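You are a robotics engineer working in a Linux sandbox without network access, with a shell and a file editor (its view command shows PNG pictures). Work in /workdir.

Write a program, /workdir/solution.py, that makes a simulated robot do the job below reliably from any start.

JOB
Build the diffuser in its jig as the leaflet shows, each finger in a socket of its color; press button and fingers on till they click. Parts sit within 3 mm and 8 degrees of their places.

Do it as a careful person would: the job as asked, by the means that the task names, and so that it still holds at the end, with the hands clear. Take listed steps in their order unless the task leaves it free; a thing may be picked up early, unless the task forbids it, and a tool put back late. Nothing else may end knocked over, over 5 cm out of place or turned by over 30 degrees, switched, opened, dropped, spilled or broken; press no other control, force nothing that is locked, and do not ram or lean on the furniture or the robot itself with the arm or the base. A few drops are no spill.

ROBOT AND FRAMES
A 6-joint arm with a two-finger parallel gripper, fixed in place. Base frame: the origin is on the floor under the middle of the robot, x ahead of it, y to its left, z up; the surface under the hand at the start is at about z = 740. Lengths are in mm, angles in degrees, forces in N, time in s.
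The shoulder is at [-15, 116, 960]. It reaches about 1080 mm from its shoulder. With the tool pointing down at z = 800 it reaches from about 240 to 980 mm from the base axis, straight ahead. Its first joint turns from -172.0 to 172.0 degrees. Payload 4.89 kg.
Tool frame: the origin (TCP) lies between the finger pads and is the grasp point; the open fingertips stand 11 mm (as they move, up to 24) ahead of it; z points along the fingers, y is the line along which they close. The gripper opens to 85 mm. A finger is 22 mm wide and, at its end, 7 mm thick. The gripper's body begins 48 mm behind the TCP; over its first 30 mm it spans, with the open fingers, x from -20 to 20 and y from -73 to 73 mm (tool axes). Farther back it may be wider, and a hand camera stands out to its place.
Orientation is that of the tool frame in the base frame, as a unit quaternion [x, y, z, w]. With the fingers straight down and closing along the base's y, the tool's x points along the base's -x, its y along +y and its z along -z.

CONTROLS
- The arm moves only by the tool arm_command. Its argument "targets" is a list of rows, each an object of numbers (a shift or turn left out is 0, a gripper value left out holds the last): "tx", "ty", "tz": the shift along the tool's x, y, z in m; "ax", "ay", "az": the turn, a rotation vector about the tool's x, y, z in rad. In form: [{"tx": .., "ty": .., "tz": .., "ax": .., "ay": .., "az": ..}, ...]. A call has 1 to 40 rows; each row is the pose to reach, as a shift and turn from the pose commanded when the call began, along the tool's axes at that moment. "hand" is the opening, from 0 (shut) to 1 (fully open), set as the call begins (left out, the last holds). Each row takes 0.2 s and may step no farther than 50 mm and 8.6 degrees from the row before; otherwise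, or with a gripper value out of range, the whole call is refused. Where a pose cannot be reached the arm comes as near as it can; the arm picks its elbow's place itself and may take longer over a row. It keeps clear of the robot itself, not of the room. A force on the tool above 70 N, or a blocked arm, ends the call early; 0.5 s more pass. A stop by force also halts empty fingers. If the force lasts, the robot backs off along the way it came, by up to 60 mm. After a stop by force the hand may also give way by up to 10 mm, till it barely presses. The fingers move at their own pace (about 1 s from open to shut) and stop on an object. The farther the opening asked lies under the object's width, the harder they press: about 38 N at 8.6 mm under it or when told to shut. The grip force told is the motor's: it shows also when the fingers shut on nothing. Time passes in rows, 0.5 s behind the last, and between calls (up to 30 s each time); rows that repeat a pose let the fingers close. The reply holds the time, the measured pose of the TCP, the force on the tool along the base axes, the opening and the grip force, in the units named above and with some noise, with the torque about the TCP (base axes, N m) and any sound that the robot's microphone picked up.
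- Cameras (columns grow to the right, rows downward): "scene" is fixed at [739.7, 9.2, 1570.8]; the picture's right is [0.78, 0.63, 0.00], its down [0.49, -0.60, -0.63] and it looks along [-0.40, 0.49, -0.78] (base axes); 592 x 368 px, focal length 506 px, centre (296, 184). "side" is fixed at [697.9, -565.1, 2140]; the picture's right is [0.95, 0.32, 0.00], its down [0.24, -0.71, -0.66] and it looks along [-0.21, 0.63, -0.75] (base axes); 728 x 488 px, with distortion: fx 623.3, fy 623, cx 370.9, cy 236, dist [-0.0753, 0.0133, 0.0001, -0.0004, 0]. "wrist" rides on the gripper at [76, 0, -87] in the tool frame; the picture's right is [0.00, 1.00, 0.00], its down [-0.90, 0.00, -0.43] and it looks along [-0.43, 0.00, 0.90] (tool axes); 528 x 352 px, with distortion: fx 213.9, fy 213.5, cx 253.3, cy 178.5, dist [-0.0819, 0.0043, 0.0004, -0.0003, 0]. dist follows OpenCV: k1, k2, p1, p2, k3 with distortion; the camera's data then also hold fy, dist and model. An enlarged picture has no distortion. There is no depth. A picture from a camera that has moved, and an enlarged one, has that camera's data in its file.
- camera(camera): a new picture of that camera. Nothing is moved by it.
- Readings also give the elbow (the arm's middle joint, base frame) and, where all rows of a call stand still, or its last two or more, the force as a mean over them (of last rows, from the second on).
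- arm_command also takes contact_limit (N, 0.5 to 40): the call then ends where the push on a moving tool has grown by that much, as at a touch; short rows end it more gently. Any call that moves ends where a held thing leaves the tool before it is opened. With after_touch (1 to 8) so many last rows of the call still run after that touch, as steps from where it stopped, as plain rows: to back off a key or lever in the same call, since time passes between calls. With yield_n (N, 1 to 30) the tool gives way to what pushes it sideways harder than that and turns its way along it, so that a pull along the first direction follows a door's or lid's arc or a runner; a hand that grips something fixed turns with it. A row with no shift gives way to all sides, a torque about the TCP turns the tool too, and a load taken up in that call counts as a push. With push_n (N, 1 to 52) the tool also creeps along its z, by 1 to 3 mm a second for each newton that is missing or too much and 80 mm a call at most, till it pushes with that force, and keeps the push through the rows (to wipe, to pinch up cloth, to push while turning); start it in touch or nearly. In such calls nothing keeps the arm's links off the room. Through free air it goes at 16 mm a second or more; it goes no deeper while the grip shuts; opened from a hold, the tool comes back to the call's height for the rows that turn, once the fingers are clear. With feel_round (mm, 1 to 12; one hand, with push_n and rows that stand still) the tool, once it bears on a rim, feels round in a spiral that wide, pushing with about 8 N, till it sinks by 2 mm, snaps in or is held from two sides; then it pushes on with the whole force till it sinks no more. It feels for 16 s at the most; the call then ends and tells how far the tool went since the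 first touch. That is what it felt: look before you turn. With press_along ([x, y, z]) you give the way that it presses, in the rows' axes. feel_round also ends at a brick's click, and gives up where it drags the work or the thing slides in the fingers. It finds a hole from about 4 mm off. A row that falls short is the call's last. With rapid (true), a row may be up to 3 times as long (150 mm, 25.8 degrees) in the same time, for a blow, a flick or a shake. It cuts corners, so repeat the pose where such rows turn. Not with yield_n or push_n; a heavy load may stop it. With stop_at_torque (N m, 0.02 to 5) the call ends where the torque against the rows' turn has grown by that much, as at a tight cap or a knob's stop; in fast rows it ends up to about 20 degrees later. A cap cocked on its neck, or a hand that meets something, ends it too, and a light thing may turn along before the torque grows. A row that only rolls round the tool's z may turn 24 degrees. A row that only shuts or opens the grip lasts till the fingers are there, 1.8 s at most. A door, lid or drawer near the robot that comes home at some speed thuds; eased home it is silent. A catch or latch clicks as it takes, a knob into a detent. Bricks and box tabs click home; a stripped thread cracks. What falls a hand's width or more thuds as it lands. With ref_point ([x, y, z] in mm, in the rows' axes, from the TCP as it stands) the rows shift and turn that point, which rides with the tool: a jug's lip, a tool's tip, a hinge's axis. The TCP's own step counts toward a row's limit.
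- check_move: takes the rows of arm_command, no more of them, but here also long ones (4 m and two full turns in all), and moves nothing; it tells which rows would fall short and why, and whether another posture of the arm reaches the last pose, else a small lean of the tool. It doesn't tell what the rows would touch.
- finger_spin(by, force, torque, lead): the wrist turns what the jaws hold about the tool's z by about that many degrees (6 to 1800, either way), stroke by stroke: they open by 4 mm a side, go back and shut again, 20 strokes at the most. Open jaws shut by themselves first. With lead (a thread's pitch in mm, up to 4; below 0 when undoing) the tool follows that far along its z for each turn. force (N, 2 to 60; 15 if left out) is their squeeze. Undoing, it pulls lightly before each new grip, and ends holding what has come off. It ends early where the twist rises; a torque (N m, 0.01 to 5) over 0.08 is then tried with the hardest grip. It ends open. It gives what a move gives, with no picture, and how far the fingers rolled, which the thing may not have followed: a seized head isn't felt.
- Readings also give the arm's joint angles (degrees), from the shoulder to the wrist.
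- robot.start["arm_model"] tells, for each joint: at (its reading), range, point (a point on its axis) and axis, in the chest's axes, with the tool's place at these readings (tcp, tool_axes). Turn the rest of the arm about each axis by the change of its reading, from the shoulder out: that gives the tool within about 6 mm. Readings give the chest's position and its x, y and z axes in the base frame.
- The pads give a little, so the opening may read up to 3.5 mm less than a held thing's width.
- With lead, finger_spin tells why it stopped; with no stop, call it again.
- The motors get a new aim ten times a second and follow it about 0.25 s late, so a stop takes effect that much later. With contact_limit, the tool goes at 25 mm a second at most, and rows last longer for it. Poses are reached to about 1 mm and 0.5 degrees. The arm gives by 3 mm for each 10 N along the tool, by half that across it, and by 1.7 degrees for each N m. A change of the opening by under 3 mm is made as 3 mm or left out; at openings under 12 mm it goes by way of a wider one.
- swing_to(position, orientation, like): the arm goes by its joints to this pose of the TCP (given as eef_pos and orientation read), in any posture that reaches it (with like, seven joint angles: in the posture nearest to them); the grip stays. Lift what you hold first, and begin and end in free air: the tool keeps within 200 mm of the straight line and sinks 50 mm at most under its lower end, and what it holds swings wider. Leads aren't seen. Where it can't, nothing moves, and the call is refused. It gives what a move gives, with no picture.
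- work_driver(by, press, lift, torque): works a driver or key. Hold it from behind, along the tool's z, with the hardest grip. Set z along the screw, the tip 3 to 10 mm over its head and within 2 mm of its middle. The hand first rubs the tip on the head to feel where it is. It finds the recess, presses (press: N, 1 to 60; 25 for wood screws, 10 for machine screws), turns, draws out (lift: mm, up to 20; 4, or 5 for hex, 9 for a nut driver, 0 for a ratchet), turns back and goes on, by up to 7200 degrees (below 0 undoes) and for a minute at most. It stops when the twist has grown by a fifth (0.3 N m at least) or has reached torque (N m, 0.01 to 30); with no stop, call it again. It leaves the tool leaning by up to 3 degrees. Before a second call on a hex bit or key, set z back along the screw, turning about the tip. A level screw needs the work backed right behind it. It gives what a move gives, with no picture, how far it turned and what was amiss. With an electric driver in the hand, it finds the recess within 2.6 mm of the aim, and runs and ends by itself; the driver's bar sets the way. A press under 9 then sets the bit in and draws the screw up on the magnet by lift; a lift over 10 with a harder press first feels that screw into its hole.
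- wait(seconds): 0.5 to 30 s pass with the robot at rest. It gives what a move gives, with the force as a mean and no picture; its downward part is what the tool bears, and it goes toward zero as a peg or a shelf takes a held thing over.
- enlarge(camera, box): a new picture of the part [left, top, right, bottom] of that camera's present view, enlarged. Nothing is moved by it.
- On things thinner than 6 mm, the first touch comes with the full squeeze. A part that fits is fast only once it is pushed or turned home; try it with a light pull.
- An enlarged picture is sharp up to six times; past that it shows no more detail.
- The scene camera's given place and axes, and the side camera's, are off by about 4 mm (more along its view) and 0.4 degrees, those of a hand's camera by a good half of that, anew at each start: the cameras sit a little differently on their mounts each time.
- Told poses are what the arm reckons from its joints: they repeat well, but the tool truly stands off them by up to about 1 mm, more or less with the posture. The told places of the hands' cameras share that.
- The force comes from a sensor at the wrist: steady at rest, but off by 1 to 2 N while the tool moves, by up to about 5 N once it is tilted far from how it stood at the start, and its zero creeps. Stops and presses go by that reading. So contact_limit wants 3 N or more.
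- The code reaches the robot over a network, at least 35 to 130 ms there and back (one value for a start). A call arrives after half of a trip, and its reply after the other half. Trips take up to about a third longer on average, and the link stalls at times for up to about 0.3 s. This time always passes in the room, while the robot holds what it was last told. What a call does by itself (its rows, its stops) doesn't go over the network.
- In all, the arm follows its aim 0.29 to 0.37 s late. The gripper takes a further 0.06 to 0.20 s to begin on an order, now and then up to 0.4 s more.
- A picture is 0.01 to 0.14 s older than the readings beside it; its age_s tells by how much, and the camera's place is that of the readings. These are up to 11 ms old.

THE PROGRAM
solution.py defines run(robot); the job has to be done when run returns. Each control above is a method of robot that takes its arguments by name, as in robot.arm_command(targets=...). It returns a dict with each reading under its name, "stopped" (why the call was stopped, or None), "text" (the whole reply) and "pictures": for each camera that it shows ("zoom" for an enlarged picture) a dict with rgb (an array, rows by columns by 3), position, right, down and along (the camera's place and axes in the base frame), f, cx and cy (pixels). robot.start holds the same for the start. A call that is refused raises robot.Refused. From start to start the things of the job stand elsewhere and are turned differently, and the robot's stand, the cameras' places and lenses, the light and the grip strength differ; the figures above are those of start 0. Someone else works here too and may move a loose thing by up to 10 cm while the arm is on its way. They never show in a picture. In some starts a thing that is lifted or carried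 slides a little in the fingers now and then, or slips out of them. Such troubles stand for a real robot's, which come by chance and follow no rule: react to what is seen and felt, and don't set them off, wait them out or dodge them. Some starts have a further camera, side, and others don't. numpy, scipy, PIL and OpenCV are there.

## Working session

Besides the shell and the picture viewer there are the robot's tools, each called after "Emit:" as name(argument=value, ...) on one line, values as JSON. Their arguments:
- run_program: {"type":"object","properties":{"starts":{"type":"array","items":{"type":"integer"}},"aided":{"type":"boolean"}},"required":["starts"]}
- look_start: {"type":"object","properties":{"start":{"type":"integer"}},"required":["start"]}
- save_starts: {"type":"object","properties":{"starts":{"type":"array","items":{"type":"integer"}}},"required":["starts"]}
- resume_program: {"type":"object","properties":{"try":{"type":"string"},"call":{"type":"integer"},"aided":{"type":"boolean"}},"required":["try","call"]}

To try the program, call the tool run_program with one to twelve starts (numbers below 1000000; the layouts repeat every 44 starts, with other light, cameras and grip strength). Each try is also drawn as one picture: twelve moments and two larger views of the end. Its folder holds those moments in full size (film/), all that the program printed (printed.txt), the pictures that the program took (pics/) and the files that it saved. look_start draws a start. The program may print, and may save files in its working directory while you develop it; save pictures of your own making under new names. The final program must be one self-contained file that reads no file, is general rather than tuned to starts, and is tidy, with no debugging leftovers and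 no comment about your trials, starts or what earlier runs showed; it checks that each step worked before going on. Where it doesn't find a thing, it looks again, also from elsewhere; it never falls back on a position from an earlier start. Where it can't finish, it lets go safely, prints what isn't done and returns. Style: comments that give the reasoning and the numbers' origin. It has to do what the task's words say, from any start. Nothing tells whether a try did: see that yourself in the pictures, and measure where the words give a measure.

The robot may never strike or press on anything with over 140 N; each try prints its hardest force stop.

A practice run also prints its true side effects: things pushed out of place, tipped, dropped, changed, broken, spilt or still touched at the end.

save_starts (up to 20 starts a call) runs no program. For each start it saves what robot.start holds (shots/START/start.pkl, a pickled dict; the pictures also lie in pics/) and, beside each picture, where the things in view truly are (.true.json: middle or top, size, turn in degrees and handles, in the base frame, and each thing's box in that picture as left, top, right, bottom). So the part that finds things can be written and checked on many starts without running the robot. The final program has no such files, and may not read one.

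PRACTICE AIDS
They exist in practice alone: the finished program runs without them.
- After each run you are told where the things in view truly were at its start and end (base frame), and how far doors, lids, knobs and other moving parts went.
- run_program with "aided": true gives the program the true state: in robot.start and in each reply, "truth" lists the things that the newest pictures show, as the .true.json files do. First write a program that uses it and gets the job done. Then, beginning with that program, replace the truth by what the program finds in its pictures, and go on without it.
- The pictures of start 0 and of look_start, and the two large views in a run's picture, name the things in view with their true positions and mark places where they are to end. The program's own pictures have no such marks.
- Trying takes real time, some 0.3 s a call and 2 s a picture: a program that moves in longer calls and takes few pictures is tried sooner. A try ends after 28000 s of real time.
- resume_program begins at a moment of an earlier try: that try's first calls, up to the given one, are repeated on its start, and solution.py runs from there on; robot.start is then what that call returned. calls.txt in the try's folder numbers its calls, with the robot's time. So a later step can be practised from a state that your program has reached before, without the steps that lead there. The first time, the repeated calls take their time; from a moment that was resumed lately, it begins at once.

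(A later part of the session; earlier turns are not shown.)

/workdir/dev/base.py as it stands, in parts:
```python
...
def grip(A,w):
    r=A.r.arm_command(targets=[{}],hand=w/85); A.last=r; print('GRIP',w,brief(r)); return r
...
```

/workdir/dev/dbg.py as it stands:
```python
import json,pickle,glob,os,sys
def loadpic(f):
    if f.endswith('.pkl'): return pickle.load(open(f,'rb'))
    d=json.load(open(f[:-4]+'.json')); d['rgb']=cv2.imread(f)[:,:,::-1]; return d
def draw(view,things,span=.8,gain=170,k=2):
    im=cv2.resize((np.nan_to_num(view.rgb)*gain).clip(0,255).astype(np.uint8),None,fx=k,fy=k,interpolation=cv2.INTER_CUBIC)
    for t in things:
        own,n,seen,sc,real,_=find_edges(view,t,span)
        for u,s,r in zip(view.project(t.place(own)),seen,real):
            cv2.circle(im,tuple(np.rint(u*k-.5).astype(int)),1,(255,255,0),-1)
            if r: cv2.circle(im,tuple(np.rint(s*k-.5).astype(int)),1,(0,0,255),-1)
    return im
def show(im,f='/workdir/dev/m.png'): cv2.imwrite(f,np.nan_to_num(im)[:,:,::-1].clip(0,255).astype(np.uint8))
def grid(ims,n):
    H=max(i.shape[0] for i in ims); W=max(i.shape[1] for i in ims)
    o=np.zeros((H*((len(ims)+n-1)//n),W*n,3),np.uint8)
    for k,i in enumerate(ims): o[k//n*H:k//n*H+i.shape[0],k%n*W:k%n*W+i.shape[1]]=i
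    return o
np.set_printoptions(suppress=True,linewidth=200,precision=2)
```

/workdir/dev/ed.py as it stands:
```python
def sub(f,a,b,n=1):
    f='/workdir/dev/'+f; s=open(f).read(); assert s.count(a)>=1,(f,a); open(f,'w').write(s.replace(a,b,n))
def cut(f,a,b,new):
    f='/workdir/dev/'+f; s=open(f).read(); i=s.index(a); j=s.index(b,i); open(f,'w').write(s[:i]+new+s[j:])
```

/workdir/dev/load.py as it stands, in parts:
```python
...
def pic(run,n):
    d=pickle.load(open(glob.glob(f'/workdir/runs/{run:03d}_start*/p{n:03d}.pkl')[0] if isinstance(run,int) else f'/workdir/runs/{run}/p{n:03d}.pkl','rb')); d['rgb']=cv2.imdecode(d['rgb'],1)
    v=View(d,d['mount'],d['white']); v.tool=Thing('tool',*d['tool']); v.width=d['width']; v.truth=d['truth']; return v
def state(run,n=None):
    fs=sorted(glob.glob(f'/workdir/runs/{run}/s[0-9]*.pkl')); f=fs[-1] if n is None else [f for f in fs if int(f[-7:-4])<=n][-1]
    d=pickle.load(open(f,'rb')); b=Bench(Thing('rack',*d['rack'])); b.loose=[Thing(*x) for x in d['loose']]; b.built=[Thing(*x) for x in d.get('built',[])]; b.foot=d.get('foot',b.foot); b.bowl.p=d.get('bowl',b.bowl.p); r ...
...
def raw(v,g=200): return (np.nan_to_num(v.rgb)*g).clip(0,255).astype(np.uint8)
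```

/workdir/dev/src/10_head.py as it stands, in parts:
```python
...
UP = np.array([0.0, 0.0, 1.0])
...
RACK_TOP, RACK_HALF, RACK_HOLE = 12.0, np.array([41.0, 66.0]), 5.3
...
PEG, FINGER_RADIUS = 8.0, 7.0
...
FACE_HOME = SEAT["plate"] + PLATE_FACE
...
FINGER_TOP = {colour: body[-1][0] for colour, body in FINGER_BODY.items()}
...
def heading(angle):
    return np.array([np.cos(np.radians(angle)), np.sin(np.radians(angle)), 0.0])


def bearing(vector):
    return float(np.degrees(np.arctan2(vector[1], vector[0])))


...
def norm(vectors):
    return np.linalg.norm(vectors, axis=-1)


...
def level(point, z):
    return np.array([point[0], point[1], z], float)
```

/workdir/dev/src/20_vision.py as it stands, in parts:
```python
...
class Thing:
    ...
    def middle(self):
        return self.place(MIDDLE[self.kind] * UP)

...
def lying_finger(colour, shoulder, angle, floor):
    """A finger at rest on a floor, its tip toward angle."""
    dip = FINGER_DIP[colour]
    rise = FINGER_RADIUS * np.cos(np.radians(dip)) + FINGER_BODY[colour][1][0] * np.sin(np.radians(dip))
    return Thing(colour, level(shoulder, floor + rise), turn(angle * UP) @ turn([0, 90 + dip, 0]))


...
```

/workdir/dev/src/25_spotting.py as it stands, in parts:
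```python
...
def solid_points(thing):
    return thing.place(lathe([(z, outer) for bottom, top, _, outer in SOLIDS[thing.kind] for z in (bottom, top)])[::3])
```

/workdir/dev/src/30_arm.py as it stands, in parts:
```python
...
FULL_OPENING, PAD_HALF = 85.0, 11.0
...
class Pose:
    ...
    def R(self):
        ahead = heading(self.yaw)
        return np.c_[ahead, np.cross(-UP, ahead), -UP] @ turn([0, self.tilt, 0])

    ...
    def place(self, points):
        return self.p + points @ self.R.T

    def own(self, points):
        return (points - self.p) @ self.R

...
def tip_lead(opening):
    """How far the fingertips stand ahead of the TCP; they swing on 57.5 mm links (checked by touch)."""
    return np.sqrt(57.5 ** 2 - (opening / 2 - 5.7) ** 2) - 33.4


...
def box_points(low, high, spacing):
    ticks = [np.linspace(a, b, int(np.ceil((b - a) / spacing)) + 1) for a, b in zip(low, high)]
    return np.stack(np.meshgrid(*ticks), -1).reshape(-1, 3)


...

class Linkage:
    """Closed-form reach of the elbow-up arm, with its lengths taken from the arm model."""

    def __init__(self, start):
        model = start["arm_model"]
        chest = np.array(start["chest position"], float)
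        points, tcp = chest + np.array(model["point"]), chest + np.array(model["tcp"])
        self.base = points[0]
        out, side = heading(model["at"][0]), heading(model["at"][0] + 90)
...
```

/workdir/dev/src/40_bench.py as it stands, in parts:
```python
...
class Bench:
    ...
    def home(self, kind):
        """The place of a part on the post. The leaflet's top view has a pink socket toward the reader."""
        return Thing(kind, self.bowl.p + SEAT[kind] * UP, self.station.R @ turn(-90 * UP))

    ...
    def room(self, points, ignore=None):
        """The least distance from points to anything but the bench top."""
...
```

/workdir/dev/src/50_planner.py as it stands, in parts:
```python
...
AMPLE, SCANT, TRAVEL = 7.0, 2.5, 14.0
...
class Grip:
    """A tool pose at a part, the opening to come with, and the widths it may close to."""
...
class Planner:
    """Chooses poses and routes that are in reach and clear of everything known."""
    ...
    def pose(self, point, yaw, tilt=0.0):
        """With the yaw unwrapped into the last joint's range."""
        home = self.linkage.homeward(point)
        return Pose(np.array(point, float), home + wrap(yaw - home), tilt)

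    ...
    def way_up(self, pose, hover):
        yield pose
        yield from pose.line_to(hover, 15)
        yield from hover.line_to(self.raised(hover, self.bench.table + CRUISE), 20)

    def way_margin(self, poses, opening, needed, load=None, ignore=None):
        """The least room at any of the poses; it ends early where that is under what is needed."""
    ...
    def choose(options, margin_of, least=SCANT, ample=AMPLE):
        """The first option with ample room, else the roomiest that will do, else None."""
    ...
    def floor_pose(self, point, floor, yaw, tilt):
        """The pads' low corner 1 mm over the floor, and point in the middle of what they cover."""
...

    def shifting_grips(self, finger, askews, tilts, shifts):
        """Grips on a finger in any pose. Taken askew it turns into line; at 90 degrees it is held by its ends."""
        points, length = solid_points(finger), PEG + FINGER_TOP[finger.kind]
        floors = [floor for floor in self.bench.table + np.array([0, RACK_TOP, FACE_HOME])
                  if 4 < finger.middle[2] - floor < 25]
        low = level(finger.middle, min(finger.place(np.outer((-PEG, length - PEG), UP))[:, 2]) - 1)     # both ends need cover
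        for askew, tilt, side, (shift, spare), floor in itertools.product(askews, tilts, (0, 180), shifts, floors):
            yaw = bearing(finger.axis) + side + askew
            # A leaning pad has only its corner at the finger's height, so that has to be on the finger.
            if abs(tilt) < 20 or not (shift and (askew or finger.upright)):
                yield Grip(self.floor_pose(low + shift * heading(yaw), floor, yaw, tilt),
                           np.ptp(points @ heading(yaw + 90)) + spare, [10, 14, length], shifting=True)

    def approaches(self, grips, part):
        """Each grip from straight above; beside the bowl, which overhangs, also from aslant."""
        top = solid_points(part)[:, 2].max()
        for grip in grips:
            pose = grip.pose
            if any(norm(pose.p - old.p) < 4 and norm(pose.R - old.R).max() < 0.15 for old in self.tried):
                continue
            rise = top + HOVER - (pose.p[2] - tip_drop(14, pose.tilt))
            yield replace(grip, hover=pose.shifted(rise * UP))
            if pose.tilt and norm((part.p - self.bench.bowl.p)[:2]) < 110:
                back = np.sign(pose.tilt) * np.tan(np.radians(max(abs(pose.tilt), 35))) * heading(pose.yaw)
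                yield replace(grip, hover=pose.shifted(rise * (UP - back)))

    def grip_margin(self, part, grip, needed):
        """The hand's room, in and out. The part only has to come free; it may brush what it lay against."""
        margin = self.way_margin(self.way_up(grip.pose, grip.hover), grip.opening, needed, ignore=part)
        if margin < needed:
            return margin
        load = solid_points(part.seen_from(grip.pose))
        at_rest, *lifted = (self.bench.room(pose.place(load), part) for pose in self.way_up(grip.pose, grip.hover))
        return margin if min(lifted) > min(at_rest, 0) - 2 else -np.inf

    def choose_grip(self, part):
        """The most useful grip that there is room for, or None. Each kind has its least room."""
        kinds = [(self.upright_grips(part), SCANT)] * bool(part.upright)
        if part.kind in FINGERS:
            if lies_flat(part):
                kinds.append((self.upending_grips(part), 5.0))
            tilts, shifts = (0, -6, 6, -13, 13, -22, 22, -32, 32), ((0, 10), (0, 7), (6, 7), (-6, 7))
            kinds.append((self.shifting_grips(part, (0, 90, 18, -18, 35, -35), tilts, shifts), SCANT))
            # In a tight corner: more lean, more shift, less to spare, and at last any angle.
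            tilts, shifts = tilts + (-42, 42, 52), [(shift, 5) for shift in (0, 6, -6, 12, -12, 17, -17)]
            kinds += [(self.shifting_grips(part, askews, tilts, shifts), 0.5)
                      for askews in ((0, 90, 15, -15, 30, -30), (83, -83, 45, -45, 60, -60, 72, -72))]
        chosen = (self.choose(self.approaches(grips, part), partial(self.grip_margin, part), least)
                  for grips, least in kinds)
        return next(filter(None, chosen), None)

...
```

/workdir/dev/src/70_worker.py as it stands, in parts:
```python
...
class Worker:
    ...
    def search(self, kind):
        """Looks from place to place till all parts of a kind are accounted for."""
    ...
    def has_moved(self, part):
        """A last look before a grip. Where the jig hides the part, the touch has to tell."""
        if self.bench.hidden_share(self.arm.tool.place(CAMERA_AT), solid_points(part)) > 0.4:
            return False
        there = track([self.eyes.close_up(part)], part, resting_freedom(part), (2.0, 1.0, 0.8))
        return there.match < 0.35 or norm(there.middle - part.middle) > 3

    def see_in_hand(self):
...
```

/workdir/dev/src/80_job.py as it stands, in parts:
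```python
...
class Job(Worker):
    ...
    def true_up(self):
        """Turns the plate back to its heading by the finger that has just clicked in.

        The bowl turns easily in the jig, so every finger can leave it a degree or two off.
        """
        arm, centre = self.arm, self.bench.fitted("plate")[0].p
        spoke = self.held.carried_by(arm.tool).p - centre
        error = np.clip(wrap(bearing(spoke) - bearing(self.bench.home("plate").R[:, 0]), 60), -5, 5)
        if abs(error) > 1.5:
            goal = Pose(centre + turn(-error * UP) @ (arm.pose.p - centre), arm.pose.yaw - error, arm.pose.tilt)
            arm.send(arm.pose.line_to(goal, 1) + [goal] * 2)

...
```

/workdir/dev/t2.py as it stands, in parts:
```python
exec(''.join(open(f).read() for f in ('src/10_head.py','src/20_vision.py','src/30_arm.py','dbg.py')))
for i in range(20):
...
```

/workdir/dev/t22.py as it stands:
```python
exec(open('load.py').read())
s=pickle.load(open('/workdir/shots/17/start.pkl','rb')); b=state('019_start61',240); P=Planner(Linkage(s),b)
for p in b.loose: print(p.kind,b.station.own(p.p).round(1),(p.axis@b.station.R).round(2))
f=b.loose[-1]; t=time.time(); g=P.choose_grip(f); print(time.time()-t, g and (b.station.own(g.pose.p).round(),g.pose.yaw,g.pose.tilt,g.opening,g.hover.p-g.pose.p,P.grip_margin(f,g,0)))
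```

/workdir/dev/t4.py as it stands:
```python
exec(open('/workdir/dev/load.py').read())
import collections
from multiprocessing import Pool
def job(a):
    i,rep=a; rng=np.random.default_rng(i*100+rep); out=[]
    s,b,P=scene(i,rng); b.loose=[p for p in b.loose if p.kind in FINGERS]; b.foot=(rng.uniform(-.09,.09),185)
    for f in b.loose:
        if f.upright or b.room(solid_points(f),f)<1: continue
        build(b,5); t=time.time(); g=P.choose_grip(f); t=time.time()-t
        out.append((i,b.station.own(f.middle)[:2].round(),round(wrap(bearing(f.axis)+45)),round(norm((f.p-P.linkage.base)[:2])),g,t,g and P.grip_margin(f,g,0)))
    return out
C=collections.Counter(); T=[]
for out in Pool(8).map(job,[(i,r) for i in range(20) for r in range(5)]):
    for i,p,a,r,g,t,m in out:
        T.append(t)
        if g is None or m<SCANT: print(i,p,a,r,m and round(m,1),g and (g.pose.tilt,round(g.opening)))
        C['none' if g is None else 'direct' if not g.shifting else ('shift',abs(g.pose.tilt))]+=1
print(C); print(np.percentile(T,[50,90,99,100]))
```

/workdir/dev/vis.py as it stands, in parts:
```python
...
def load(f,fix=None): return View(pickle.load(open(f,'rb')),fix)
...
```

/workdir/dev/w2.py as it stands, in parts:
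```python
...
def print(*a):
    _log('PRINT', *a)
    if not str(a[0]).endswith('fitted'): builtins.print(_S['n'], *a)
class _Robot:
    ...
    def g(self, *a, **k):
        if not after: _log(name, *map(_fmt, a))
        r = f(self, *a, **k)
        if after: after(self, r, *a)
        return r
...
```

```bash
cd /workdir/dev; python3 - <<'E'
exec(open('/workdir/dev/ed.py').read())
cut_from='''    def shifting_grips(self, finger, askews, tilts, shifts):'''
s=open('src/50_planner.py').read()
a=s.index(cut_from); b=s.index('    def approaches(self')
s=s[:a]+'''    def shifting_grips(self, finger, askews, tilts, shifts):
        """Grips on a finger in any pose. Taken askew it turns into line; at 90 degrees it is held by its ends."""
        points, length = solid_points(finger), PEG + FINGER_TOP[finger.kind]
        floors = [floor for floor in self.bench.table + np.array([0, RACK_TOP, FACE_HOME])
                  if 4 < finger.middle[2] - floor < 25]
        ends = finger.place(np.outer((-PEG, length - PEG), UP))
        low = level(finger.middle, ends[:, 2].min() - 1)        # both ends need cover
        for askew, tilt, side, (shift, spare), floor in itertools.product(askews, tilts, (0, 180), shifts, floors):
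            yaw = bearing(finger.axis) + side + askew
            # Askew, the pads have to cover the finger's middle, and a leaning one has only its corner
            # that low. In line, they may close anywhere short of its ends.
            if abs(shift) <= (np.ptp(ends @ heading(yaw)) / 2 if askew == 0 else 0) + (PAD_HALF - 5) * (abs(tilt) < 20):
                yield Grip(self.floor_pose(low + shift * heading(yaw), floor, yaw, tilt),
                           np.ptp(points @ heading(yaw + 90)) + spare, [10, 14, length], shifting=True)

'''+s[b:]
open('src/50_planner.py','w').write(s)
sub('src/50_planner.py','''        margin = self.way_margin(self.way_up(grip.pose, grip.hover), grip.opening, needed, ignore=part)
        if margin < needed:
            return margin
''','''        margin = self.way_margin(self.way_up(grip.pose, grip.hover), grip.opening, needed, ignore=part)
        if margin < needed:
            return margin
        if self.bench.room(grip.pose.place(jaw_points(grip.opening)) + AMPLE / 2 * UP, part) < 0:
            return -np.inf      # something else would come between the pads
''')
sub('src/30_arm.py','''class Linkage:''','''def jaw_points(opening):
    """Points that fill the space between the pads."""
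    return box_points([-PAD_HALF, -opening / 2, tip_lead(opening) - 36], [PAD_HALF, opening / 2, tip_lead(opening)], 5)


class Linkage:''')
sub('src/80_job.py','''bearing(self.bench.home("plate").R[:, 0]), 60), -5, 5)''','''bearing(self.bench.home("plate").R[:, 0]), 60), -12, 12)''')
E
./lg 022_start61 0 12 170 | grep -v track; python3 t22.py | tail -1; cat > t23.py <<'E'
exec(open('load.py').read())
s=pickle.load(open('/workdir/shots/7/start.pkl','rb'))
for n,p,a in ((388,[523.25,615.77],-57),(400,[517.26,611.79],-56),(414,[508.59,602.03],-74)):
    b=state('023_start95',n); P=Planner(Linkage(s),b); b.loose=[lying_finger('teal',np.array(p+[0]),a,b.table+FACE_HOME)]; f=b.loose[0]
    print([(q.kind,b.station.own(q.p)[:2].round()) for q in b.built[3:]], b.station.own(f.place(np.outer((-8,24.7),UP)))[:,:2].round())
    t=time.time(); g=P.choose_grip(f); print(time.time()-t, g and (b.station.own(g.pose.p).round(),g.pose.yaw,g.pose.tilt,g.opening,g.hover.p-g.pose.p,P.grip_margin(f,g,0)))
E
python3 t23.py
```

```text
[ 0 390.4] fit_finger pink
[ 2 396.0] loose [('teal', -16, 110), ('teal', 166, -149), ('teal', 264, -16), ('pink', 13, -62)]
[ 3 396.0] grip G(P([418.1 556.29 766.66] 78 13.0) open 37 shift way [ -4. -19. 28.])
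[ 3 396.0] pick <pink [431.01 583.93 747.8 ] ax[-0.67 -0.74 -0.09] x50 m0.96>
[ 4 396.0] . {'hand': np.float64(0.43)} [423.8, 555.5, 903.6] F [1.0, 1.3, 0.5] w 36.9 0.0 []
[ 6 412.9] . {'contact_limit': 5.0} [418.4, 556.6, 766.3] F [1.1, 0.1, 0.5] w 36.9 0.0 []
[ 7 415.1] . {'hand': 0.0} [421.2, 555.3, 766.7] F [7.4, -2.9, 0.6] w 13.3 37.8 []
[ 8 418.5] set_aside
[ 10 427.7] . {'contact_limit': 4.0} [307.2, 478.5, 767.4] F [1.2, 0.6, 0.0] w 12.9 37.5 ['stopped in row 10']
[ 10 430.4] let_go 45
[ 11 430.4] . {'hand': 0.24} [306.9, 477.4, 767.7] F [1.1, 0.7, 0.5] w 20.5 0.1 []
4.372272968292236 None
[('pink', array([  1., -39.])), ('pink', array([35., 21.])), ('pink', array([-34.,  20.])), ('teal', array([ 36., -19.]))] [[-2. 43.]
 [29. 36.]]
2.3234667778015137 (array([  4.,  42., 113.]), 303.0, -6, np.float64(19.000000000000114), array([ 0.,  0., 27.]), np.float64(0.740901204134019))
[('pink', array([  1., -40.])), ('pink', array([35., 21.])), ('pink', array([-34.,  20.])), ('teal', array([ 36., -19.]))] [[-4. 36.]
 [28. 29.]]
3.320483446121216 (array([ 11.,  36., 113.]), 244.0, -6, np.float64(38.51903070375113), array([ 0.,  0., 27.]), np.float64(2.3069326840431947))
[('pink', array([ -5., -39.])), ('pink', array([39., 15.])), ('pink', array([-30.,  26.])), ('teal', array([ 32., -24.]))] [[-2. 25.]
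 [26.  9.]]
3.7169439792633057 None
```

```bash
cd /workdir/dev; python3 - <<'E'
exec(open('/workdir/dev/ed.py').read())
sub('src/50_planner.py','''            # Askew, the pads have to cover the finger's middle, and a leaning one has only its corner
            # that low. In line, they may close anywhere short of its ends.
            if abs(shift) <= (np.ptp(ends @ heading(yaw)) / 2 if askew == 0 else 0) + (PAD_HALF - 5) * (abs(tilt) < 20):
''','''            # The pads have to be over the finger. A leaning one has only its corner that low.
            extent = np.ptp(ends @ heading(yaw)) / 2
            if abs(shift) <= (max(extent, PAD_HALF - 5) if abs(tilt) < 20 else 0 if askew else extent):
''')
E
python3 t22.py | tail -1; python3 t23.py; python3 t7.py plate 200 | tail -60
```

```text
3.67294979095459 (array([ 24., -76.,  27.]), 80.0, 13, np.float64(36.58973402154271), array([ -3.4 , -19.3 ,  27.99]), np.float64(3.1975123377510415))
[('pink', array([  1., -39.])), ('pink', array([35., 21.])), ('pink', array([-34.,  20.])), ('teal', array([ 36., -19.]))] [[-2. 43.]
 [29. 36.]]
2.7269272804260254 (array([  1.,  51., 114.]), 93.0, -13, np.float64(30.356664199358192), array([ 0.,  0., 27.]), np.float64(1.9275597526014552))
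[('pink', array([  1., -40.])), ('pink', array([35., 21.])), ('pink', array([-34.,  20.])), ('teal', array([ 36., -19.]))] [[-4. 36.]
 [28. 29.]]
3.659125566482544 (array([ 11.,  36., 113.]), 244.0, -6, np.float64(38.51903070375113), array([ 0.,  0., 27.]), np.float64(2.3069326840431947))
[('pink', array([ -5., -39.])), ('pink', array([39., 15.])), ('pink', array([-30.,  26.])), ('teal', array([ 32., -24.]))] [[-2. 25.]
 [26.  9.]]
3.972304105758667 None
8 3 [19. -6.] 20 84 710
17 3 [-23.   5.] 24 74 744
15 5 [-16. -17.] 24 72 702
13 3 [-2. 21.] 21 66 799
6 5 [20. 29.] 35 54 736
9 3 [-22.  -6.] 23 -72 809
8 5 [  8. -25.] 26 up 699
11 3 [  1. -21.] 21 -61 794
9 3 [23.  4.] 24 -85 790
19 4 [-17. -17.] 24 56 623
17 3 [-22. -12.] 25 46 726
13 3 [-23.   6.] 23 40 786
plate {'direct': 17, 'tight': 16, 'none': 12, 'shift': 50} [0.97 3.57 5.04 6.11]
```

```bash
cd /workdir/dev; python3 - <<'E'
import glob,re,pickle,numpy as np
n=0
for d in sorted(glob.glob('/workdir/runs/0[012]*_start*')):
    try: L=open(d+'/log.txt').read().splitlines()
    except: continue
    n+=1
    for i,l in enumerate(L):
        if 'slipped out' in l and not any('DROP' in x for x in L[max(0,i-8):i]):
            step=[x for x in L[:i] if re.search(r'\] (plug_in|stand_in_rack|set_aside|pick|touch_down)',x)][-1]
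            lo=[x for x in L[i:] if 'loose' in x][:1]; sv=[x for x in L[i:i+8] if 'survey' in x][:1]
            print(d[-11:],l.split('the ')[1][:12],step[:30],sv and sv[0][13:45],l[:12])
print(n)
E
```

```text
/011_start0 short finger [242  393.2] plug_in 1 [] [243  395.5]
/012_start3 short finger [298  466.9] plug_in 1 [] [299  468.9]
/012_start3 short finger [379  611.2] plug_in 3 [] [380  613.5]
/012_start4 long finger  [118  180.2] plug_in 0 [] [119  181.6]
/012_start6 short finger [355  560.6] plug_in 5 survey [(150, -190), (150, 50),  [356  562.9]
/012_start8 short finger [277  442.0] stand_in_rack [] [278  446.6]
/014_start3 face plate s [ 57   84.3] pick <plate [357. survey [357.17 698.18 740.3 ] [ 65   95.3]
/014_start6 long finger  [ 84  133.2] pick <pink [265.3 survey [265.45 703.15 739.55] [ 93  146.9]
015_start63 long finger  [201  345.5] pick <pink [406.3 survey [409.92 449.33 739.71] [209  369.9]
016_start46 long finger  [326  514.7] pick <pink [477.3 survey [476.42 726.79 826.49] [334  536.5]
017_start53 short finger [391  681.6] plug_in survey [502.24 684.57 826.57] [394  686.9]
018_start56 long finger  [222  356.1] pick <pink [544.7 survey [544.36 465.83 750.89] [230  368.7]
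018_start56 long finger  [313  505.8] pick <pink [333.6 survey [333.53 487.11 738.89] [321  517.6]
018_start56 long finger  [339  552.1] pick <pink [326.8 survey [326.88 544.54 738.89] [347  564.4]
018_start59 long finger  [177  278.0] plug_in survey [426.54 574.81 740.01] [180  282.7]
019_start88 short finger [406  631.7] pick <teal [509.1 survey [509.65 360.23 752.86] [415  646.6]
019_start91 short finger [419  724.2] set_aside survey [343.59 408.84 739.29] [422  736.1]
023_start92 long finger  [281  462.0] set_aside survey [504.54 474.64 740.29] [284  472.0]
023_start92 short finger [438  718.7] plug_in survey [552.   529.58 740.29] [441  723.6]
023_start93 long finger  [294  488.7] plug_in survey [469.6  587.49 739.94] [297  493.2]
023_start99 short finger [540  940.9] set_aside survey [475.39 797.07 739.51] [543  950.4]
52
```

```bash
cd /workdir/dev; ./lg 023_start92 134 146 190; ./lg 023_start92 186 196 190;  ./lg 023_start92 305 314 190
```

```text
[134 221.3] PRINT trying again: the long finger slipped out of the hand
[134 221.3] fit_finger pink
[134 221.3] search pink
[134 221.3] survey [529.12 413.43 740.29]
[136 226.7] loose [('teal', 142, 64), ('teal', 87, 103), ('pink', 249, -141), ('pink', 184, -174), ('pink', 95, -166), ('teal', -14, -231)]
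[138 229.5] loose [('teal', 142, 64), ('teal', 87, 103), ('teal', -14, -231), ('pink', 249, -140), ('pink', 184, -173), ('pink', 95, -166)]
[139 229.5] track <pink [615.21 356. 748.29] ax[-0.87 -0.48 -0.09] x30 m0.98> d [0. 0.5 0.3] dax [-0. -0.02] true-own [-0.1 0.6 -0.1] tilt 89 yaw -63.0
[139 229.5] track <pink [591.44 342.85 748.31] ax[ 0.87 0.49 -0.09] x-150 m0.36> d [-0. 0. 0.1] dax [-0. -0.01] true-own [-0.4 0.4 -0.1] tilt 89 yaw -63.0
[139 229.5] grip G(P([596.33 345.7 766.53] 209 -42.0) open 25 way [ 0. 0. 28.])
[139 229.5] pick <pink [615.21 356. 748.29] ax[-0.87 -0.48 -0.09] x30 m0.98>
[140 229.5] . {'hand': 0.29} [634.9, 370.4, 900.4] F [-0.2, -0.5, -0.6] w 25.0 0.1 []
[142 234.4] track <pink [618.5 357.83 748.62] ax[-0.88 -0.48 -0.09] x30 m0.73> d [-0. -0. -3.8] dax [-0. -0.] true-own [-3.4 -1.3 -0.4] tilt 89 yaw -63.0
[142 234.4] PRINT trying again: the long finger is no longer where it was
[142 234.4] fit_finger pink
[144 237.8] loose [('teal', 142, 64), ('teal', 87, 103), ('pink', 250, -141), ('pink', 184, -172), ('pink', 95, -166), ('teal', -14, -231)]
[145 237.8] track <pink [489.83 436.84 748.34] ax[-0.95 0.3 -0.09] x-20 m0.97> d [ 0. -0.7 -0.3] dax [0. 0.04] true-own [-0.7 1. -0.1] tilt 95 yaw 119.0
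[145 237.8] track <pink [463.76 444.78 748.27] ax[ 0.95 -0.29 -0.09] x160 m0.38> d [-0. -0.7 0.6] dax [-0. 0.05] true-own [-0.9 1.2 -0.1] tilt 95 yaw 119.0
[145 237.8] grip G(P([469.33 443.35 766.58] 162 -42.0) open 25 way [ 0. 0. 28.])
[145 237.8] pick <pink [489.83 436.84 748.34] ax[-0.95 0.3 -0.09] x-20 m0.97>
[187 302.8] track <bowl [526.9 625.52 740.4 ] ax[-0. -0. 1.] x-45 m0.94> d [-0.1 -0. 0.1] dax [-0. -0.] true-own [ 0.1 0.5 -0.4] tilt 0 yaw -45.0
[187 302.8] track <plate [526.64 626.04 819.85] ax[-0. -0. 1.] x-135 m1.00> d [-0. -0.6 0.6] dax [ 0. -0.] true-own [ 0.4 1. -0.8] tilt 0 yaw -45.0
[187 302.8] loose [('teal', 87, 103), ('teal', -14, -231), ('pink', 249, -141), ('pink', 184, -173), ('teal', 141, 64)]
[187 302.8] mouth/ring 1.59 True true-own [-0.3 0.2 0.9] tilt 0 yaw 5.0
[187 302.8] PRINT long finger fitted
[187 302.8] fit_finger pink
[189 305.9] loose [('teal', 87, 103), ('teal', -14, -231), ('teal', 141, 64), ('pink', 249, -140), ('pink', 184, -173)]
[190 305.9] track <pink [591.24 343.21 748.34] ax[ 0.87 0.48 -0.09] x-150 m0.38> d [-0. 0.4 -0.2] dax [-0. -0.02] true-own [-0.3 0.1 -0.1] tilt 89 yaw -63.0
[190 305.9] track <pink [615.17 356.19 748.27] ax[-0.87 -0.48 -0.09] x30 m0.98> d [0. 0.3 0.5] dax [-0. -0.03] true-own [-0.1 0.4 -0.1] tilt 89 yaw -63.0
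[190 305.9] grip G(P([596.28 345.91 766.51] 209 -42.0) open 25 way [ 0. 0. 28.])
[190 305.9] pick <pink [615.17 356.19 748.27] ax[-0.87 -0.48 -0.09] x30 m0.98>
[191 305.9] . {'hand': 0.29} [629.3, 375.6, 900.7] F [-0.1, 0.5, -0.6] w 25.4 0.0 []
[193 311.0] track <pink [618.34 357.8 748.58] ax[-0.87 -0.48 -0.09] x30 m0.80> d [-0. 0.1 -3.6] dax [-0. 0.01] true-own [-3.3 -1.1 -0.4] tilt 89 yaw -63.0
[193 311.0] PRINT trying again: the long finger is no longer where it was
[193 311.0] fit_finger pink
[195 314.4] loose [('teal', 87, 103), ('teal', -14, -231), ('teal', 141, 64), ('pink', 249, -141), ('pink', 184, -173)]
[196 314.4] track <pink [546.1 378.72 748.27] ax[-0.91 -0.41 -0.09] x20 m0.96> d [ 0. -0.8 0.4] dax [0. 0.08] true-own [ 0.4 1. -0.1] tilt 95 yaw -60.0
[196 314.4] track <pink [521.4 367.4 748.32] ax[ 0.91 0.41 -0.09] x-160 m0.34> d [-0. -1.4 0. ] dax [-0. 0.08] true-own [ 0.1 0.9 -0.1] tilt 95 yaw -60.0
[196 314.4] grip G(P([526.51 369.84 766.51] 204 -42.0) open 25 way [ 0. 0. 28.])
[196 314.4] pick <pink [546.1 378.72 748.27] ax[-0.91 -0.41 -0.09] x20 m0.96>
[305 511.6] . {'hand': 0.24} [406.8, 505.8, 764.8] F [0.2, -0.1, 0.4] w 20.7 0.1 []
[308 517.3] loose [('teal', 87, 103), ('teal', 141, 64), ('teal', -14, -232), ('pink', 0, -171), ('pink', 249, -140)]
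[309 517.3] track <pink [615.03 356.16 748.27] ax[-0.87 -0.48 -0.09] x30 m0.99> d [0. 0.4 0.4] dax [-0. -0.02] true-own [-0. 0.5 -0.1] tilt 89 yaw -63.0
[309 517.3] track <pink [591.11 343.27 748.33] ax[ 0.87 0.48 -0.09] x-150 m0.36> d [-0. 0.4 -0.1] dax [-0. -0.02] true-own [-0.2 0.1 -0.1] tilt 89 yaw -63.0
[309 517.3] grip G(P([596.22 345.71 766.51] 209 -42.0) open 25 way [ 0. 0. 28.])
[309 517.3] pick <pink [615.03 356.16 748.27] ax[-0.87 -0.48 -0.09] x30 m0.99>
[310 517.3] . {'hand': 0.29} [641.6, 357.1, 900.2] F [-0.6, 0.5, -0.8] w 25.0 0.1 []
[312 521.9] track <pink [618.18 357.92 748.59] ax[-0.87 -0.48 -0.09] x30 m0.70> d [-0. -0. -3.6] dax [-0. -0.01] true-own [-3.1 -1.3 -0.4] tilt 89 yaw -63.0
[312 521.9] PRINT trying again: the long finger is no longer where it was
[312 521.9] fit_finger pink
[314 525.3] loose [('teal', 87, 103), ('teal', 141, 64), ('pink', 249, -141), ('pink', 1, -168), ('teal', -13, -233)]
```

```bash
cd /workdir/dev; python3 - <<'E'
exec(open('/workdir/dev/ed.py').read())
sub('src/70_worker.py','''        return there.match < 0.35 or norm(there.middle - part.middle) > 3
''','''        # Seen aslant, a finger with one end on a sheet of card seems up to 4 mm off.
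        return there.match < 0.35 or norm(there.middle - part.middle) > 4.5
''')
E
for r in "023_start99 356 364" "023_start99 450 458" "023_start99 522 543" "023_start95 92 100"; do ./lg $r 170 | grep -v "loose\|mouth" | awk '!/track/ || /m0.[89]|m1.0/'; echo; done
```

```text
[356 583.9] . {'hand': np.float64(0.22)} [421.0, 814.2, 890.1] F [-0.1, -0.3, -0.6] w 18.3 0.1 []
[358 597.3] track <teal [493.1 810.56 746.55] ax[-0.79 0.62 0. ] x142 m0.95> d [-0. 0.5 0.5] dax [-0. -0.] true-own [0.5 0.3 0.4] tilt 90 yaw 142.0
[359 597.3] . {'contact_limit': 5.0} [507.3, 801.0, 765.7] F [0.5, 0.9, 1.7] w 18.3 0.1 []
[362 601.8] . {'hand': 0.0} [507.3, 799.7, 765.6] F [0.4, 0.8, 2.5] w 0.0 32.3 []
[363 603.2] . {'hand': np.float64(0.22)} [507.3, 799.7, 765.7] F [0.4, 0.9, 1.9] w 18.9 0.1 []
[364 606.1] PRINT trying again: the fingers did not close on the short finger
[364 606.1] fit_finger teal

[450 750.4] track <teal [486.48 815.2 746.51] ax[-0.8 0.6 0. ] x143 m1.00> d [-0. -0.5 0.1] dax [-0. 0.05] true-own [ 0.2 -0.2 0.5] tilt 90 yaw -127.0
[450 750.4] grip G(P([500.13 804.87 765.77] 323 -42.0) open 19 shift way [ 0. 0. 27.])
[450 750.4] pick <teal [486.48 815.2 746.51] ax[-0.8 0.6 0. ] x143 m1.00>
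[451 750.4] . {'hand': np.float64(0.22)} [421.2, 817.9, 890.3] F [0.3, -1.1, -0.5] w 20.5 0.1 []
[453 762.9] track <teal [486.18 815.33 746.54] ax[-0.8 0.6 0. ] x143 m1.00> d [-0. 0.1 0.3] dax [-0. 0.] true-own [ 0.5 -0.4 0.4] tilt 90 yaw -127.0
[454 762.9] . {'contact_limit': 5.0} [499.9, 806.1, 765.6] F [0.2, 0.4, 1.0] w 20.5 0.0 []
[456 766.1] . {'hand': 0.0} [500.3, 805.1, 765.7] F [0.2, 0.5, 0.8] w 0.0 36.0 []
[457 767.7] . {'hand': np.float64(0.22)} [500.3, 805.1, 765.8] F [0.1, 0.1, 0.8] w 18.9 0.0 []
[458 770.6] PRINT trying again: the fingers did not close on the short finger
[458 770.6] fit_finger teal

[522 887.5] track <teal [474.43 820.51 746.52] ax[-0.83 0.55 0. ] x149 m1.00> d [-0. 0.3 -0.9] dax [-0. -0.06] true-own [-0.5 -0.1 0.5] tilt 90 yaw -124.0
[522 887.5] grip G(P([464.5 839.71 765.61] 282 -6.0) open 35 shift way [ 0. 0. 27.])
[522 887.5] pick <teal [474.43 820.51 746.52] ax[-0.83 0.55 0. ] x149 m1.00>
[523 887.5] . {'hand': np.float64(0.42)} [479.9, 782.5, 899.5] F [0.4, -0.9, -0.2] w 35.6 0.1 []
[525 903.7] track <teal [474.36 821. 746.53] ax[-0.83 0.55 0. ] x147 m1.00> d [-0. -0.4 0.3] dax [-0. 0.] true-own [-0.4 -0.6 0.5] tilt 90 yaw -124.0
[526 903.7] . {'contact_limit': 5.0} [464.1, 840.8, 765.4] F [0.3, -0.2, 0.4] w 35.6 0.0 []
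[528 907.0] . {'hand': 0.0} [464.2, 839.8, 765.4] F [0.4, -0.1, -0.1] w 0.0 36.3 []
[529 908.7] . {'hand': np.float64(0.42)} [464.2, 839.8, 765.4] F [0.5, -0.6, 0.2] w 36.0 0.0 []
[530 911.8] PRINT trying again: the fingers did not close on the short finger
[530 911.8] fit_finger teal
[533 923.4] track <teal [476.39 797.57 746.51] ax[-0.35 0.94 0. ] x110 m1.00> d [-0. -0.1 0.5] dax [-0. 0.01] true-own [ 0.5 -0.4 0.5] tilt 90 yaw 20.0
[533 923.4] grip G(P([484.75 809.56 764.6 ] 380 0.0) open 38 shift way [ 0. 0. 27.])
[533 923.4] pick <teal [476.39 797.57 746.51] ax[-0.35 0.94 0. ] x110 m1.00>
[534 923.4] . {'hand': np.float64(0.44)} [401.1, 830.3, 890.3] F [0.0, -0.9, 0.2] w 38.8 0.2 []
[536 934.1] track <teal [476.62 797.19 746.53] ax[-0.35 0.94 0. ] x112 m1.00> d [-0. -0.1 -0.4] dax [-0. 0.] true-own [ 0.3 -0. 0.5] tilt 90 yaw 20.0
[537 934.1] . {'contact_limit': 5.0} [484.4, 810.9, 764.5] F [0.0, -0.5, -0.2] w 38.8 0.0 []
[539 937.4] . {'hand': 0.0} [484.5, 810.0, 764.5] F [-0.2, -1.0, 0.4] w 32.9 44.7 []
[540 940.9] set_aside
[541 940.9] . {} [483.5, 809.5, 799.3] F [0.1, -0.5, -0.3] w 0.0 36.2 ['stopped in row 1: the held thing left the tool; the commanded pose is now the measured one']
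[542 947.5] . {'hand': 0.39} [483.6, 809.3, 799.5] F [0.4, 0.1, -0.5] w 32.9 0.0 []
[543 950.4] PRINT trying again: the short finger slipped out of the hand
[543 950.4] fit_finger teal
[543 950.4] search teal
[543 950.4] survey [475.39 797.07 739.51]

[ 93 146.6] track <pink [524.26 372.1 747.46] ax[ 0.2 -0.98 -0.09] x100 m0.99> d [-0. -0. 0.7] dax [0. 0.02] true-own [ 1. -0.6 0.7] tilt 95 yaw -13.0
[ 93 146.6] grip G(P([528.06 353.29 766.44] 101 -13.0) open 21 shift way [ 0. 0. 28.])
[ 93 146.6] pick <pink [524.26 372.1 747.46] ax[ 0.2 -0.98 -0.09] x100 m0.99>
[ 94 146.6] . {'hand': np.float64(0.25)} [553.9, 385.7, 899.4] F [0.2, 0.3, -0.4] w 20.8 0.1 []
[ 96 153.7] track <pink [524.99 371.72 747.43] ax[ 0.2 -0.98 -0.09] x100 m1.00> d [-0. 0.6 0.5] dax [-0. -0.] true-own [ 0.3 -0.2 0.8] tilt 95 yaw -13.0
[ 97 153.7] . {'contact_limit': 5.0} [528.5, 353.4, 766.1] F [-0.1, -0.1, 0.1] w 20.8 0.0 []
[ 98 155.7] . {'hand': 0.0} [528.5, 353.4, 766.1] F [0.1, -0.1, 0.0] w 0.0 29.1 []
[ 99 157.0] . {'hand': np.float64(0.25)} [528.5, 353.4, 766.1] F [-0.2, -0.1, 0.1] w 20.8 0.0 []
[100 159.8] PRINT trying again: the fingers did not close on the long finger
[100 159.8] fit_finger pink
```

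```bash
cd /workdir/dev; ./lg 023_start95 90 112 190 | grep -v "mouth" | awk '!/track/ || /m0.[89]|m1.0/'; ./lg 023_start99 350 356 190| awk '!/track/ || /m0.[89]|m1.0/';  python3 - <<'E'
exec(open('load.py').read())
show(grid([raw(pic('023_start95',n)) for n in (93,96)]+[raw(pic('023_start99',n)) for n in (358,522)],2))
E
```

```text
[ 90 143.4] track <bowl [490.17 590.42 739.59] ax[-0. -0. 1.] x-45 m0.99> d [ 0. -0.1 0.1] dax [-0. -0.] true-own [0.8 0.6 0.4] tilt 0 yaw -45.0
[ 90 143.4] track <plate [489.84 590.47 819.09] ax[0. 0. 1.] x-135 m1.00> d [ 0. -0.1 0.6] dax [-0. 0.] true-own [ 0.2 -0.5 -0.1] tilt 0 yaw -165.0
[ 90 143.4] loose [('pink', 190, -139), ('teal', 61, -97), ('teal', -18, -89), ('pink', 158, 96), ('pink', -12, 127), ('teal', -82, -154)]
[ 90 143.4] track <button [490.43 590.61 841.01] ax[0. 0. 1.] x-135 m0.86> d [-0.3 0.1 0. ] dax [-0. 0.] true-own [0.6 0.4 0.3] tilt 0 yaw -166.0
[ 90 143.4] PRINT centre button fitted
[ 90 143.4] fit_finger pink
[ 92 146.6] loose [('teal', -18, -89), ('pink', 158, 96), ('pink', -12, 127), ('teal', -82, -154), ('pink', 189, -138), ('teal', 61, -98)]
[ 93 146.6] track <pink [524.26 372.1 747.46] ax[ 0.2 -0.98 -0.09] x100 m0.99> d [-0. -0. 0.7] dax [0. 0.02] true-own [ 1. -0.6 0.7] tilt 95 yaw -13.0
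[ 93 146.6] grip G(P([528.06 353.29 766.44] 101 -13.0) open 21 shift way [ 0. 0. 28.])
[ 93 146.6] pick <pink [524.26 372.1 747.46] ax[ 0.2 -0.98 -0.09] x100 m0.99>
[ 94 146.6] . {'hand': np.float64(0.25)} [553.9, 385.7, 899.4] F [0.2, 0.3, -0.4] w 20.8 0.1 []
[ 96 153.7] track <pink [524.99 371.72 747.43] ax[ 0.2 -0.98 -0.09] x100 m1.00> d [-0. 0.6 0.5] dax [-0. -0.] true-own [ 0.3 -0.2 0.8] tilt 95 yaw -13.0
[ 97 153.7] . {'contact_limit': 5.0} [528.5, 353.4, 766.1] F [-0.1, -0.1, 0.1] w 20.8 0.0 []
[ 98 155.7] . {'hand': 0.0} [528.5, 353.4, 766.1] F [0.1, -0.1, 0.0] w 0.0 29.1 []
[ 99 157.0] . {'hand': np.float64(0.25)} [528.5, 353.4, 766.1] F [-0.2, -0.1, 0.1] w 20.8 0.0 []
[100 159.8] PRINT trying again: the fingers did not close on the long finger
[100 159.8] fit_finger pink
[102 163.4] loose [('teal', -18, -89), ('pink', -12, 127), ('teal', -82, -154), ('teal', 61, -98), ('pink', 189, -138), ('pink', 158, 96)]
[103 163.4] track <pink [683.89 547.15 747.55] ax[-1. -0. -0.09] x-0 m1.00> d [-0. -0.1 -0.3] dax [-0. 0.] true-own [-0.1 -0.1 0.6] tilt 95 yaw -180.0
[103 163.4] grip G(P([670.14 547.1 764.59] 180 0.0) open 24 shift way [ 0. 0. 28.])
[103 163.4] pick <pink [683.89 547.15 747.55] ax[-1. -0. -0.09] x-0 m1.00>
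[104 163.4] . {'hand': np.float64(0.28)} [677.8, 509.0, 899.8] F [-0.3, -0.2, -0.3] w 24.0 0.0 []
[106 169.3] track <pink [684.14 547.24 747.58] ax[-1. -0. -0.09] x-0 m1.00> d [-0. -0.1 -0.3] dax [-0. -0.] true-own [-0.4 -0.2 0.6] tilt 95 yaw -180.0
[107 169.3] . {'contact_limit': 5.0} [669.8, 547.2, 764.5] F [0.5, 0.1, -0.3] w 24.0 0.0 []
[108 171.4] . {'hand': 0.0} [669.8, 547.2, 764.6] F [0.5, -0.1, -0.2] w 13.5 35.5 []
[109 174.6] set_aside
[111 184.6] . {'contact_limit': 4.0} [342.5, 440.9, 764.2] F [-0.1, 0.1, -0.1] w 13.5 35.9 ['stopped in row 10']
[111 187.3] let_go 45
[112 187.3] . {'hand': 0.24} [342.5, 440.9, 764.2] F [-0.1, 0.4, -0.3] w 20.8 0.0 []
[352 577.8] track <bowl [420.8 731.65 739.61] ax[ 0. -0. 1.] x-45 m0.98> d [0.8 0.3 0.1] dax [ 0. -0.] true-own [0.2 0.4 0.4] tilt 0 yaw -42.0
[352 577.8] track <plate [420.64 732.24 819. ] ax[ 0. -0. 1.] x-133 m1.00> d [-0.4 0.8 0.5] dax [0. 0.] true-own [ 0.4 -0.2 -0. ] tilt 0 yaw -43.0
[352 577.8] loose [('teal', -12, 106), ('teal', 226, 81), ('teal', -138, -125)]
[352 577.8] mouth/ring 0.8 True true-own [ 0.3 -0.4 1.7] tilt 0 yaw 175.0
[352 577.8] PRINT long finger fitted
[352 577.8] fit_finger teal
[354 583.9] loose [('teal', 226, 81), ('teal', -138, -125), ('teal', -11, 107)]
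[355 583.9] track <teal [493.78 810.64 746.51] ax[-0.79 0.62 0. ] x142 m1.00> d [-0. 0.1 0.4] dax [-0. 0.04] true-own [-0.2 0.2 0.5] tilt 90 yaw 142.0
[355 583.9] grip G(P([507.27 800.1 765.77] 322 -42.0) open 19 shift way [ 0. 0. 27.])
[355 583.9] pick <teal [493.78 810.64 746.51] ax[-0.79 0.62 0. ] x142 m1.00>
[356 583.9] . {'hand': np.float64(0.22)} [421.0, 814.2, 890.1] F [-0.1, -0.3, -0.6] w 18.3 0.1 []
```

View /workdir/dev/m.png

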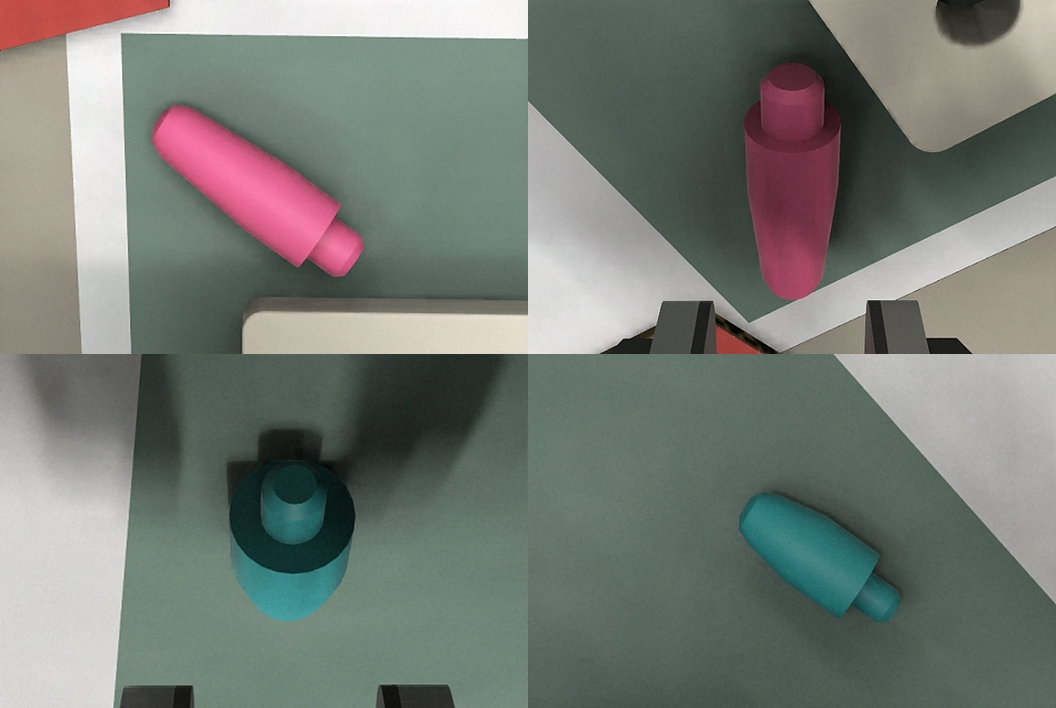

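```bash
cd /workdir/dev; ./lg 023_start95 112 225 150 | grep "loose\|pick\|grip" | head -30; python3 - <<'E'
exec(open('load.py').read())
import glob
for n in (93,96,102,103):
    print(n,[(t['centre'],t['yaw'],t['tilt']) for t in pic('023_start95',n).truth if t['name']=='long finger'])
E
```

```text
[115 192.5] loose [('pink', -12, 127), ('teal', 61, -98), ('pink', 189, -138), ('pink', 1, -210), ('teal', -81, -154), ('teal', -18, -88)]
[116 192.5] grip G(P([334.9 440.1 765.74] 180 -42.0) open 25 way [ 0. 0. 28.])
[116 192.5] pick <pink [356.41 439.92 747.5 ] ax[-1. 0.01 -0.09] x0 m0.98>
[133 222.0] loose [('pink', -12, 127), ('teal', -81, -154), ('teal', -18, -88), ('pink', 175, -100), ('pink', 101, -129), ('teal', 61, -98)]
[134 222.0] grip G(P([544.3 395.77 778.59] 211 0.0) open 25 way [ 0. 0. 47.])
[134 222.0] pick <pink [544.3 395.77 751.51] ax[0. 0. 1.] x0 m1.00>
[142 235.9] loose [('pink', -12, 127), ('teal', -81, -154), ('teal', -18, -88), ('pink', 101, -129), ('teal', 61, -98)]
[155 255.5] loose [('pink', -12, 127), ('teal', -81, -154), ('teal', -18, -88), ('pink', 101, -129), ('teal', 61, -98)]
[157 259.2] loose [('teal', -81, -154), ('teal', -18, -88), ('pink', 101, -129), ('teal', 61, -98), ('pink', -11, 127)]
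[158 259.2] grip G(P([573.83 688.42 765.6 ] 353 -6.0) open 24 shift way [ 0. 0. 28.])
[158 259.2] pick <pink [557.88 690.44 747.59] ax[ 0.99 -0.12 -0.09] x170 m0.98>
[173 294.6] loose [('teal', -81, -154), ('pink', 101, -129), ('pink', -1, -209), ('teal', 62, -97), ('teal', -15, -90)]
[174 294.6] grip G(P([342.6 435.51 765.76] 273 -42.0) open 25 way [ 0. 0. 28.])
[174 294.6] pick <pink [341.57 457. 747.52] ax[ 0.05 -1. -0.09] x90 m0.96>
[191 324.1] loose [('teal', -81, -154), ('teal', -15, -90), ('pink', 175, -100), ('pink', 101, -129), ('teal', 61, -98)]
[192 324.1] grip G(P([543.4 396.55 778.59] 211 0.0) open 25 way [ 0. 0. 47.])
[192 324.1] pick <pink [543.4 396.55 751.51] ax[0. 0. 1.] x0 m1.00>
[200 338.2] loose [('teal', -81, -154), ('teal', -15, -90), ('pink', 101, -129), ('teal', 61, -98)]
[213 356.9] loose [('teal', -81, -154), ('teal', -15, -90), ('pink', 101, -129), ('teal', 61, -98)]
[215 360.4] loose [('teal', -81, -154), ('pink', 102, -129), ('teal', 61, -97), ('teal', -19, -89)]
[216 360.4] grip G(P([466.67 426.56 766.76] 193 -32.0) open 54 shift way [ 0. 0. 28.])
[216 360.4] pick <pink [468.38 441.05 747.59] ax[ 0.22 -0.97 -0.09] x100 m0.99>
93 [([528.0, 358.0, 747.0], -13.0, 95), ([573.0, 689.0, 747.0], 59.0, 95), ([670.0, 547.0, 747.0], -180.0, 95)]
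96 [([528.0, 358.0, 747.0], -13.0, 95), ([573.0, 689.0, 747.0], 59.0, 95), ([670.0, 547.0, 747.0], -180.0, 95)]
102 [([472.0, 427.0, 747.0], 16.0, 95), ([573.0, 689.0, 747.0], 59.0, 95), ([670.0, 547.0, 747.0], -180.0, 95)]
103 [([472.0, 427.0, 747.0], 16.0, 95), ([573.0, 689.0, 747.0], 59.0, 95), ([670.0, 547.0, 747.0], -180.0, 95)]
```

```bash
cd /workdir/dev; python3 - <<'E'
exec(open('/workdir/dev/ed.py').read())
s=open('src/50_planner.py').read()
a=s.index('            tilts, shifts = (0, -6, 6'); b=s.index('        chosen = (self.choose(self.approaches')
s=s[:a]+'''            tilts, shifts = (0, -6, 6, -13, 13, -22, 22, -32, 32), ((0, 10), (0, 7), (6, 7), (-6, 7))
            kinds.append((self.shifting_grips(part, (0, 90, 18, -18, 35, -35), tilts, shifts), SCANT))
            # In a tight corner: more lean and less to spare; then any angle; at last by one end only.
            usual, odd = (0, 90, 15, -15, 30, -30), (83, -83, 45, -45, 60, -60, 72, -72)
            for askews, shifts in ((usual, (0, 6, -6, 12, -12)), (odd, (0, 6, -6, 12, -12)), (usual, (17, -17))):
                kinds.append((self.shifting_grips(part, askews, tilts + (-42, 42, 52), [(s, 5) for s in shifts]), 0.5))
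'''+s[b:]
open('src/50_planner.py','w').write(s)
E
python3 t22.py | tail -1; python3 t4.py 2>&1 | tail -8; ./mk.sh w2.py
```

```text
5.329605579376221 (array([ 24., -76.,  27.]), 80.0, 13, np.float64(36.58973402154271), array([ -3.4 , -19.3 ,  27.99]), np.float64(3.1975123377510415))
13 [93. 23.] 102 787 2.4 (-13, 38)
Counter({'direct': 282, ('shift', 0): 207, ('shift', 6): 49, ('shift', 13): 20, ('shift', 22): 9, ('shift', 32): 9, ('shift', 52): 1})
[ 0.18  0.92  8.88 20.11]
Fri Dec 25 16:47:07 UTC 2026
```

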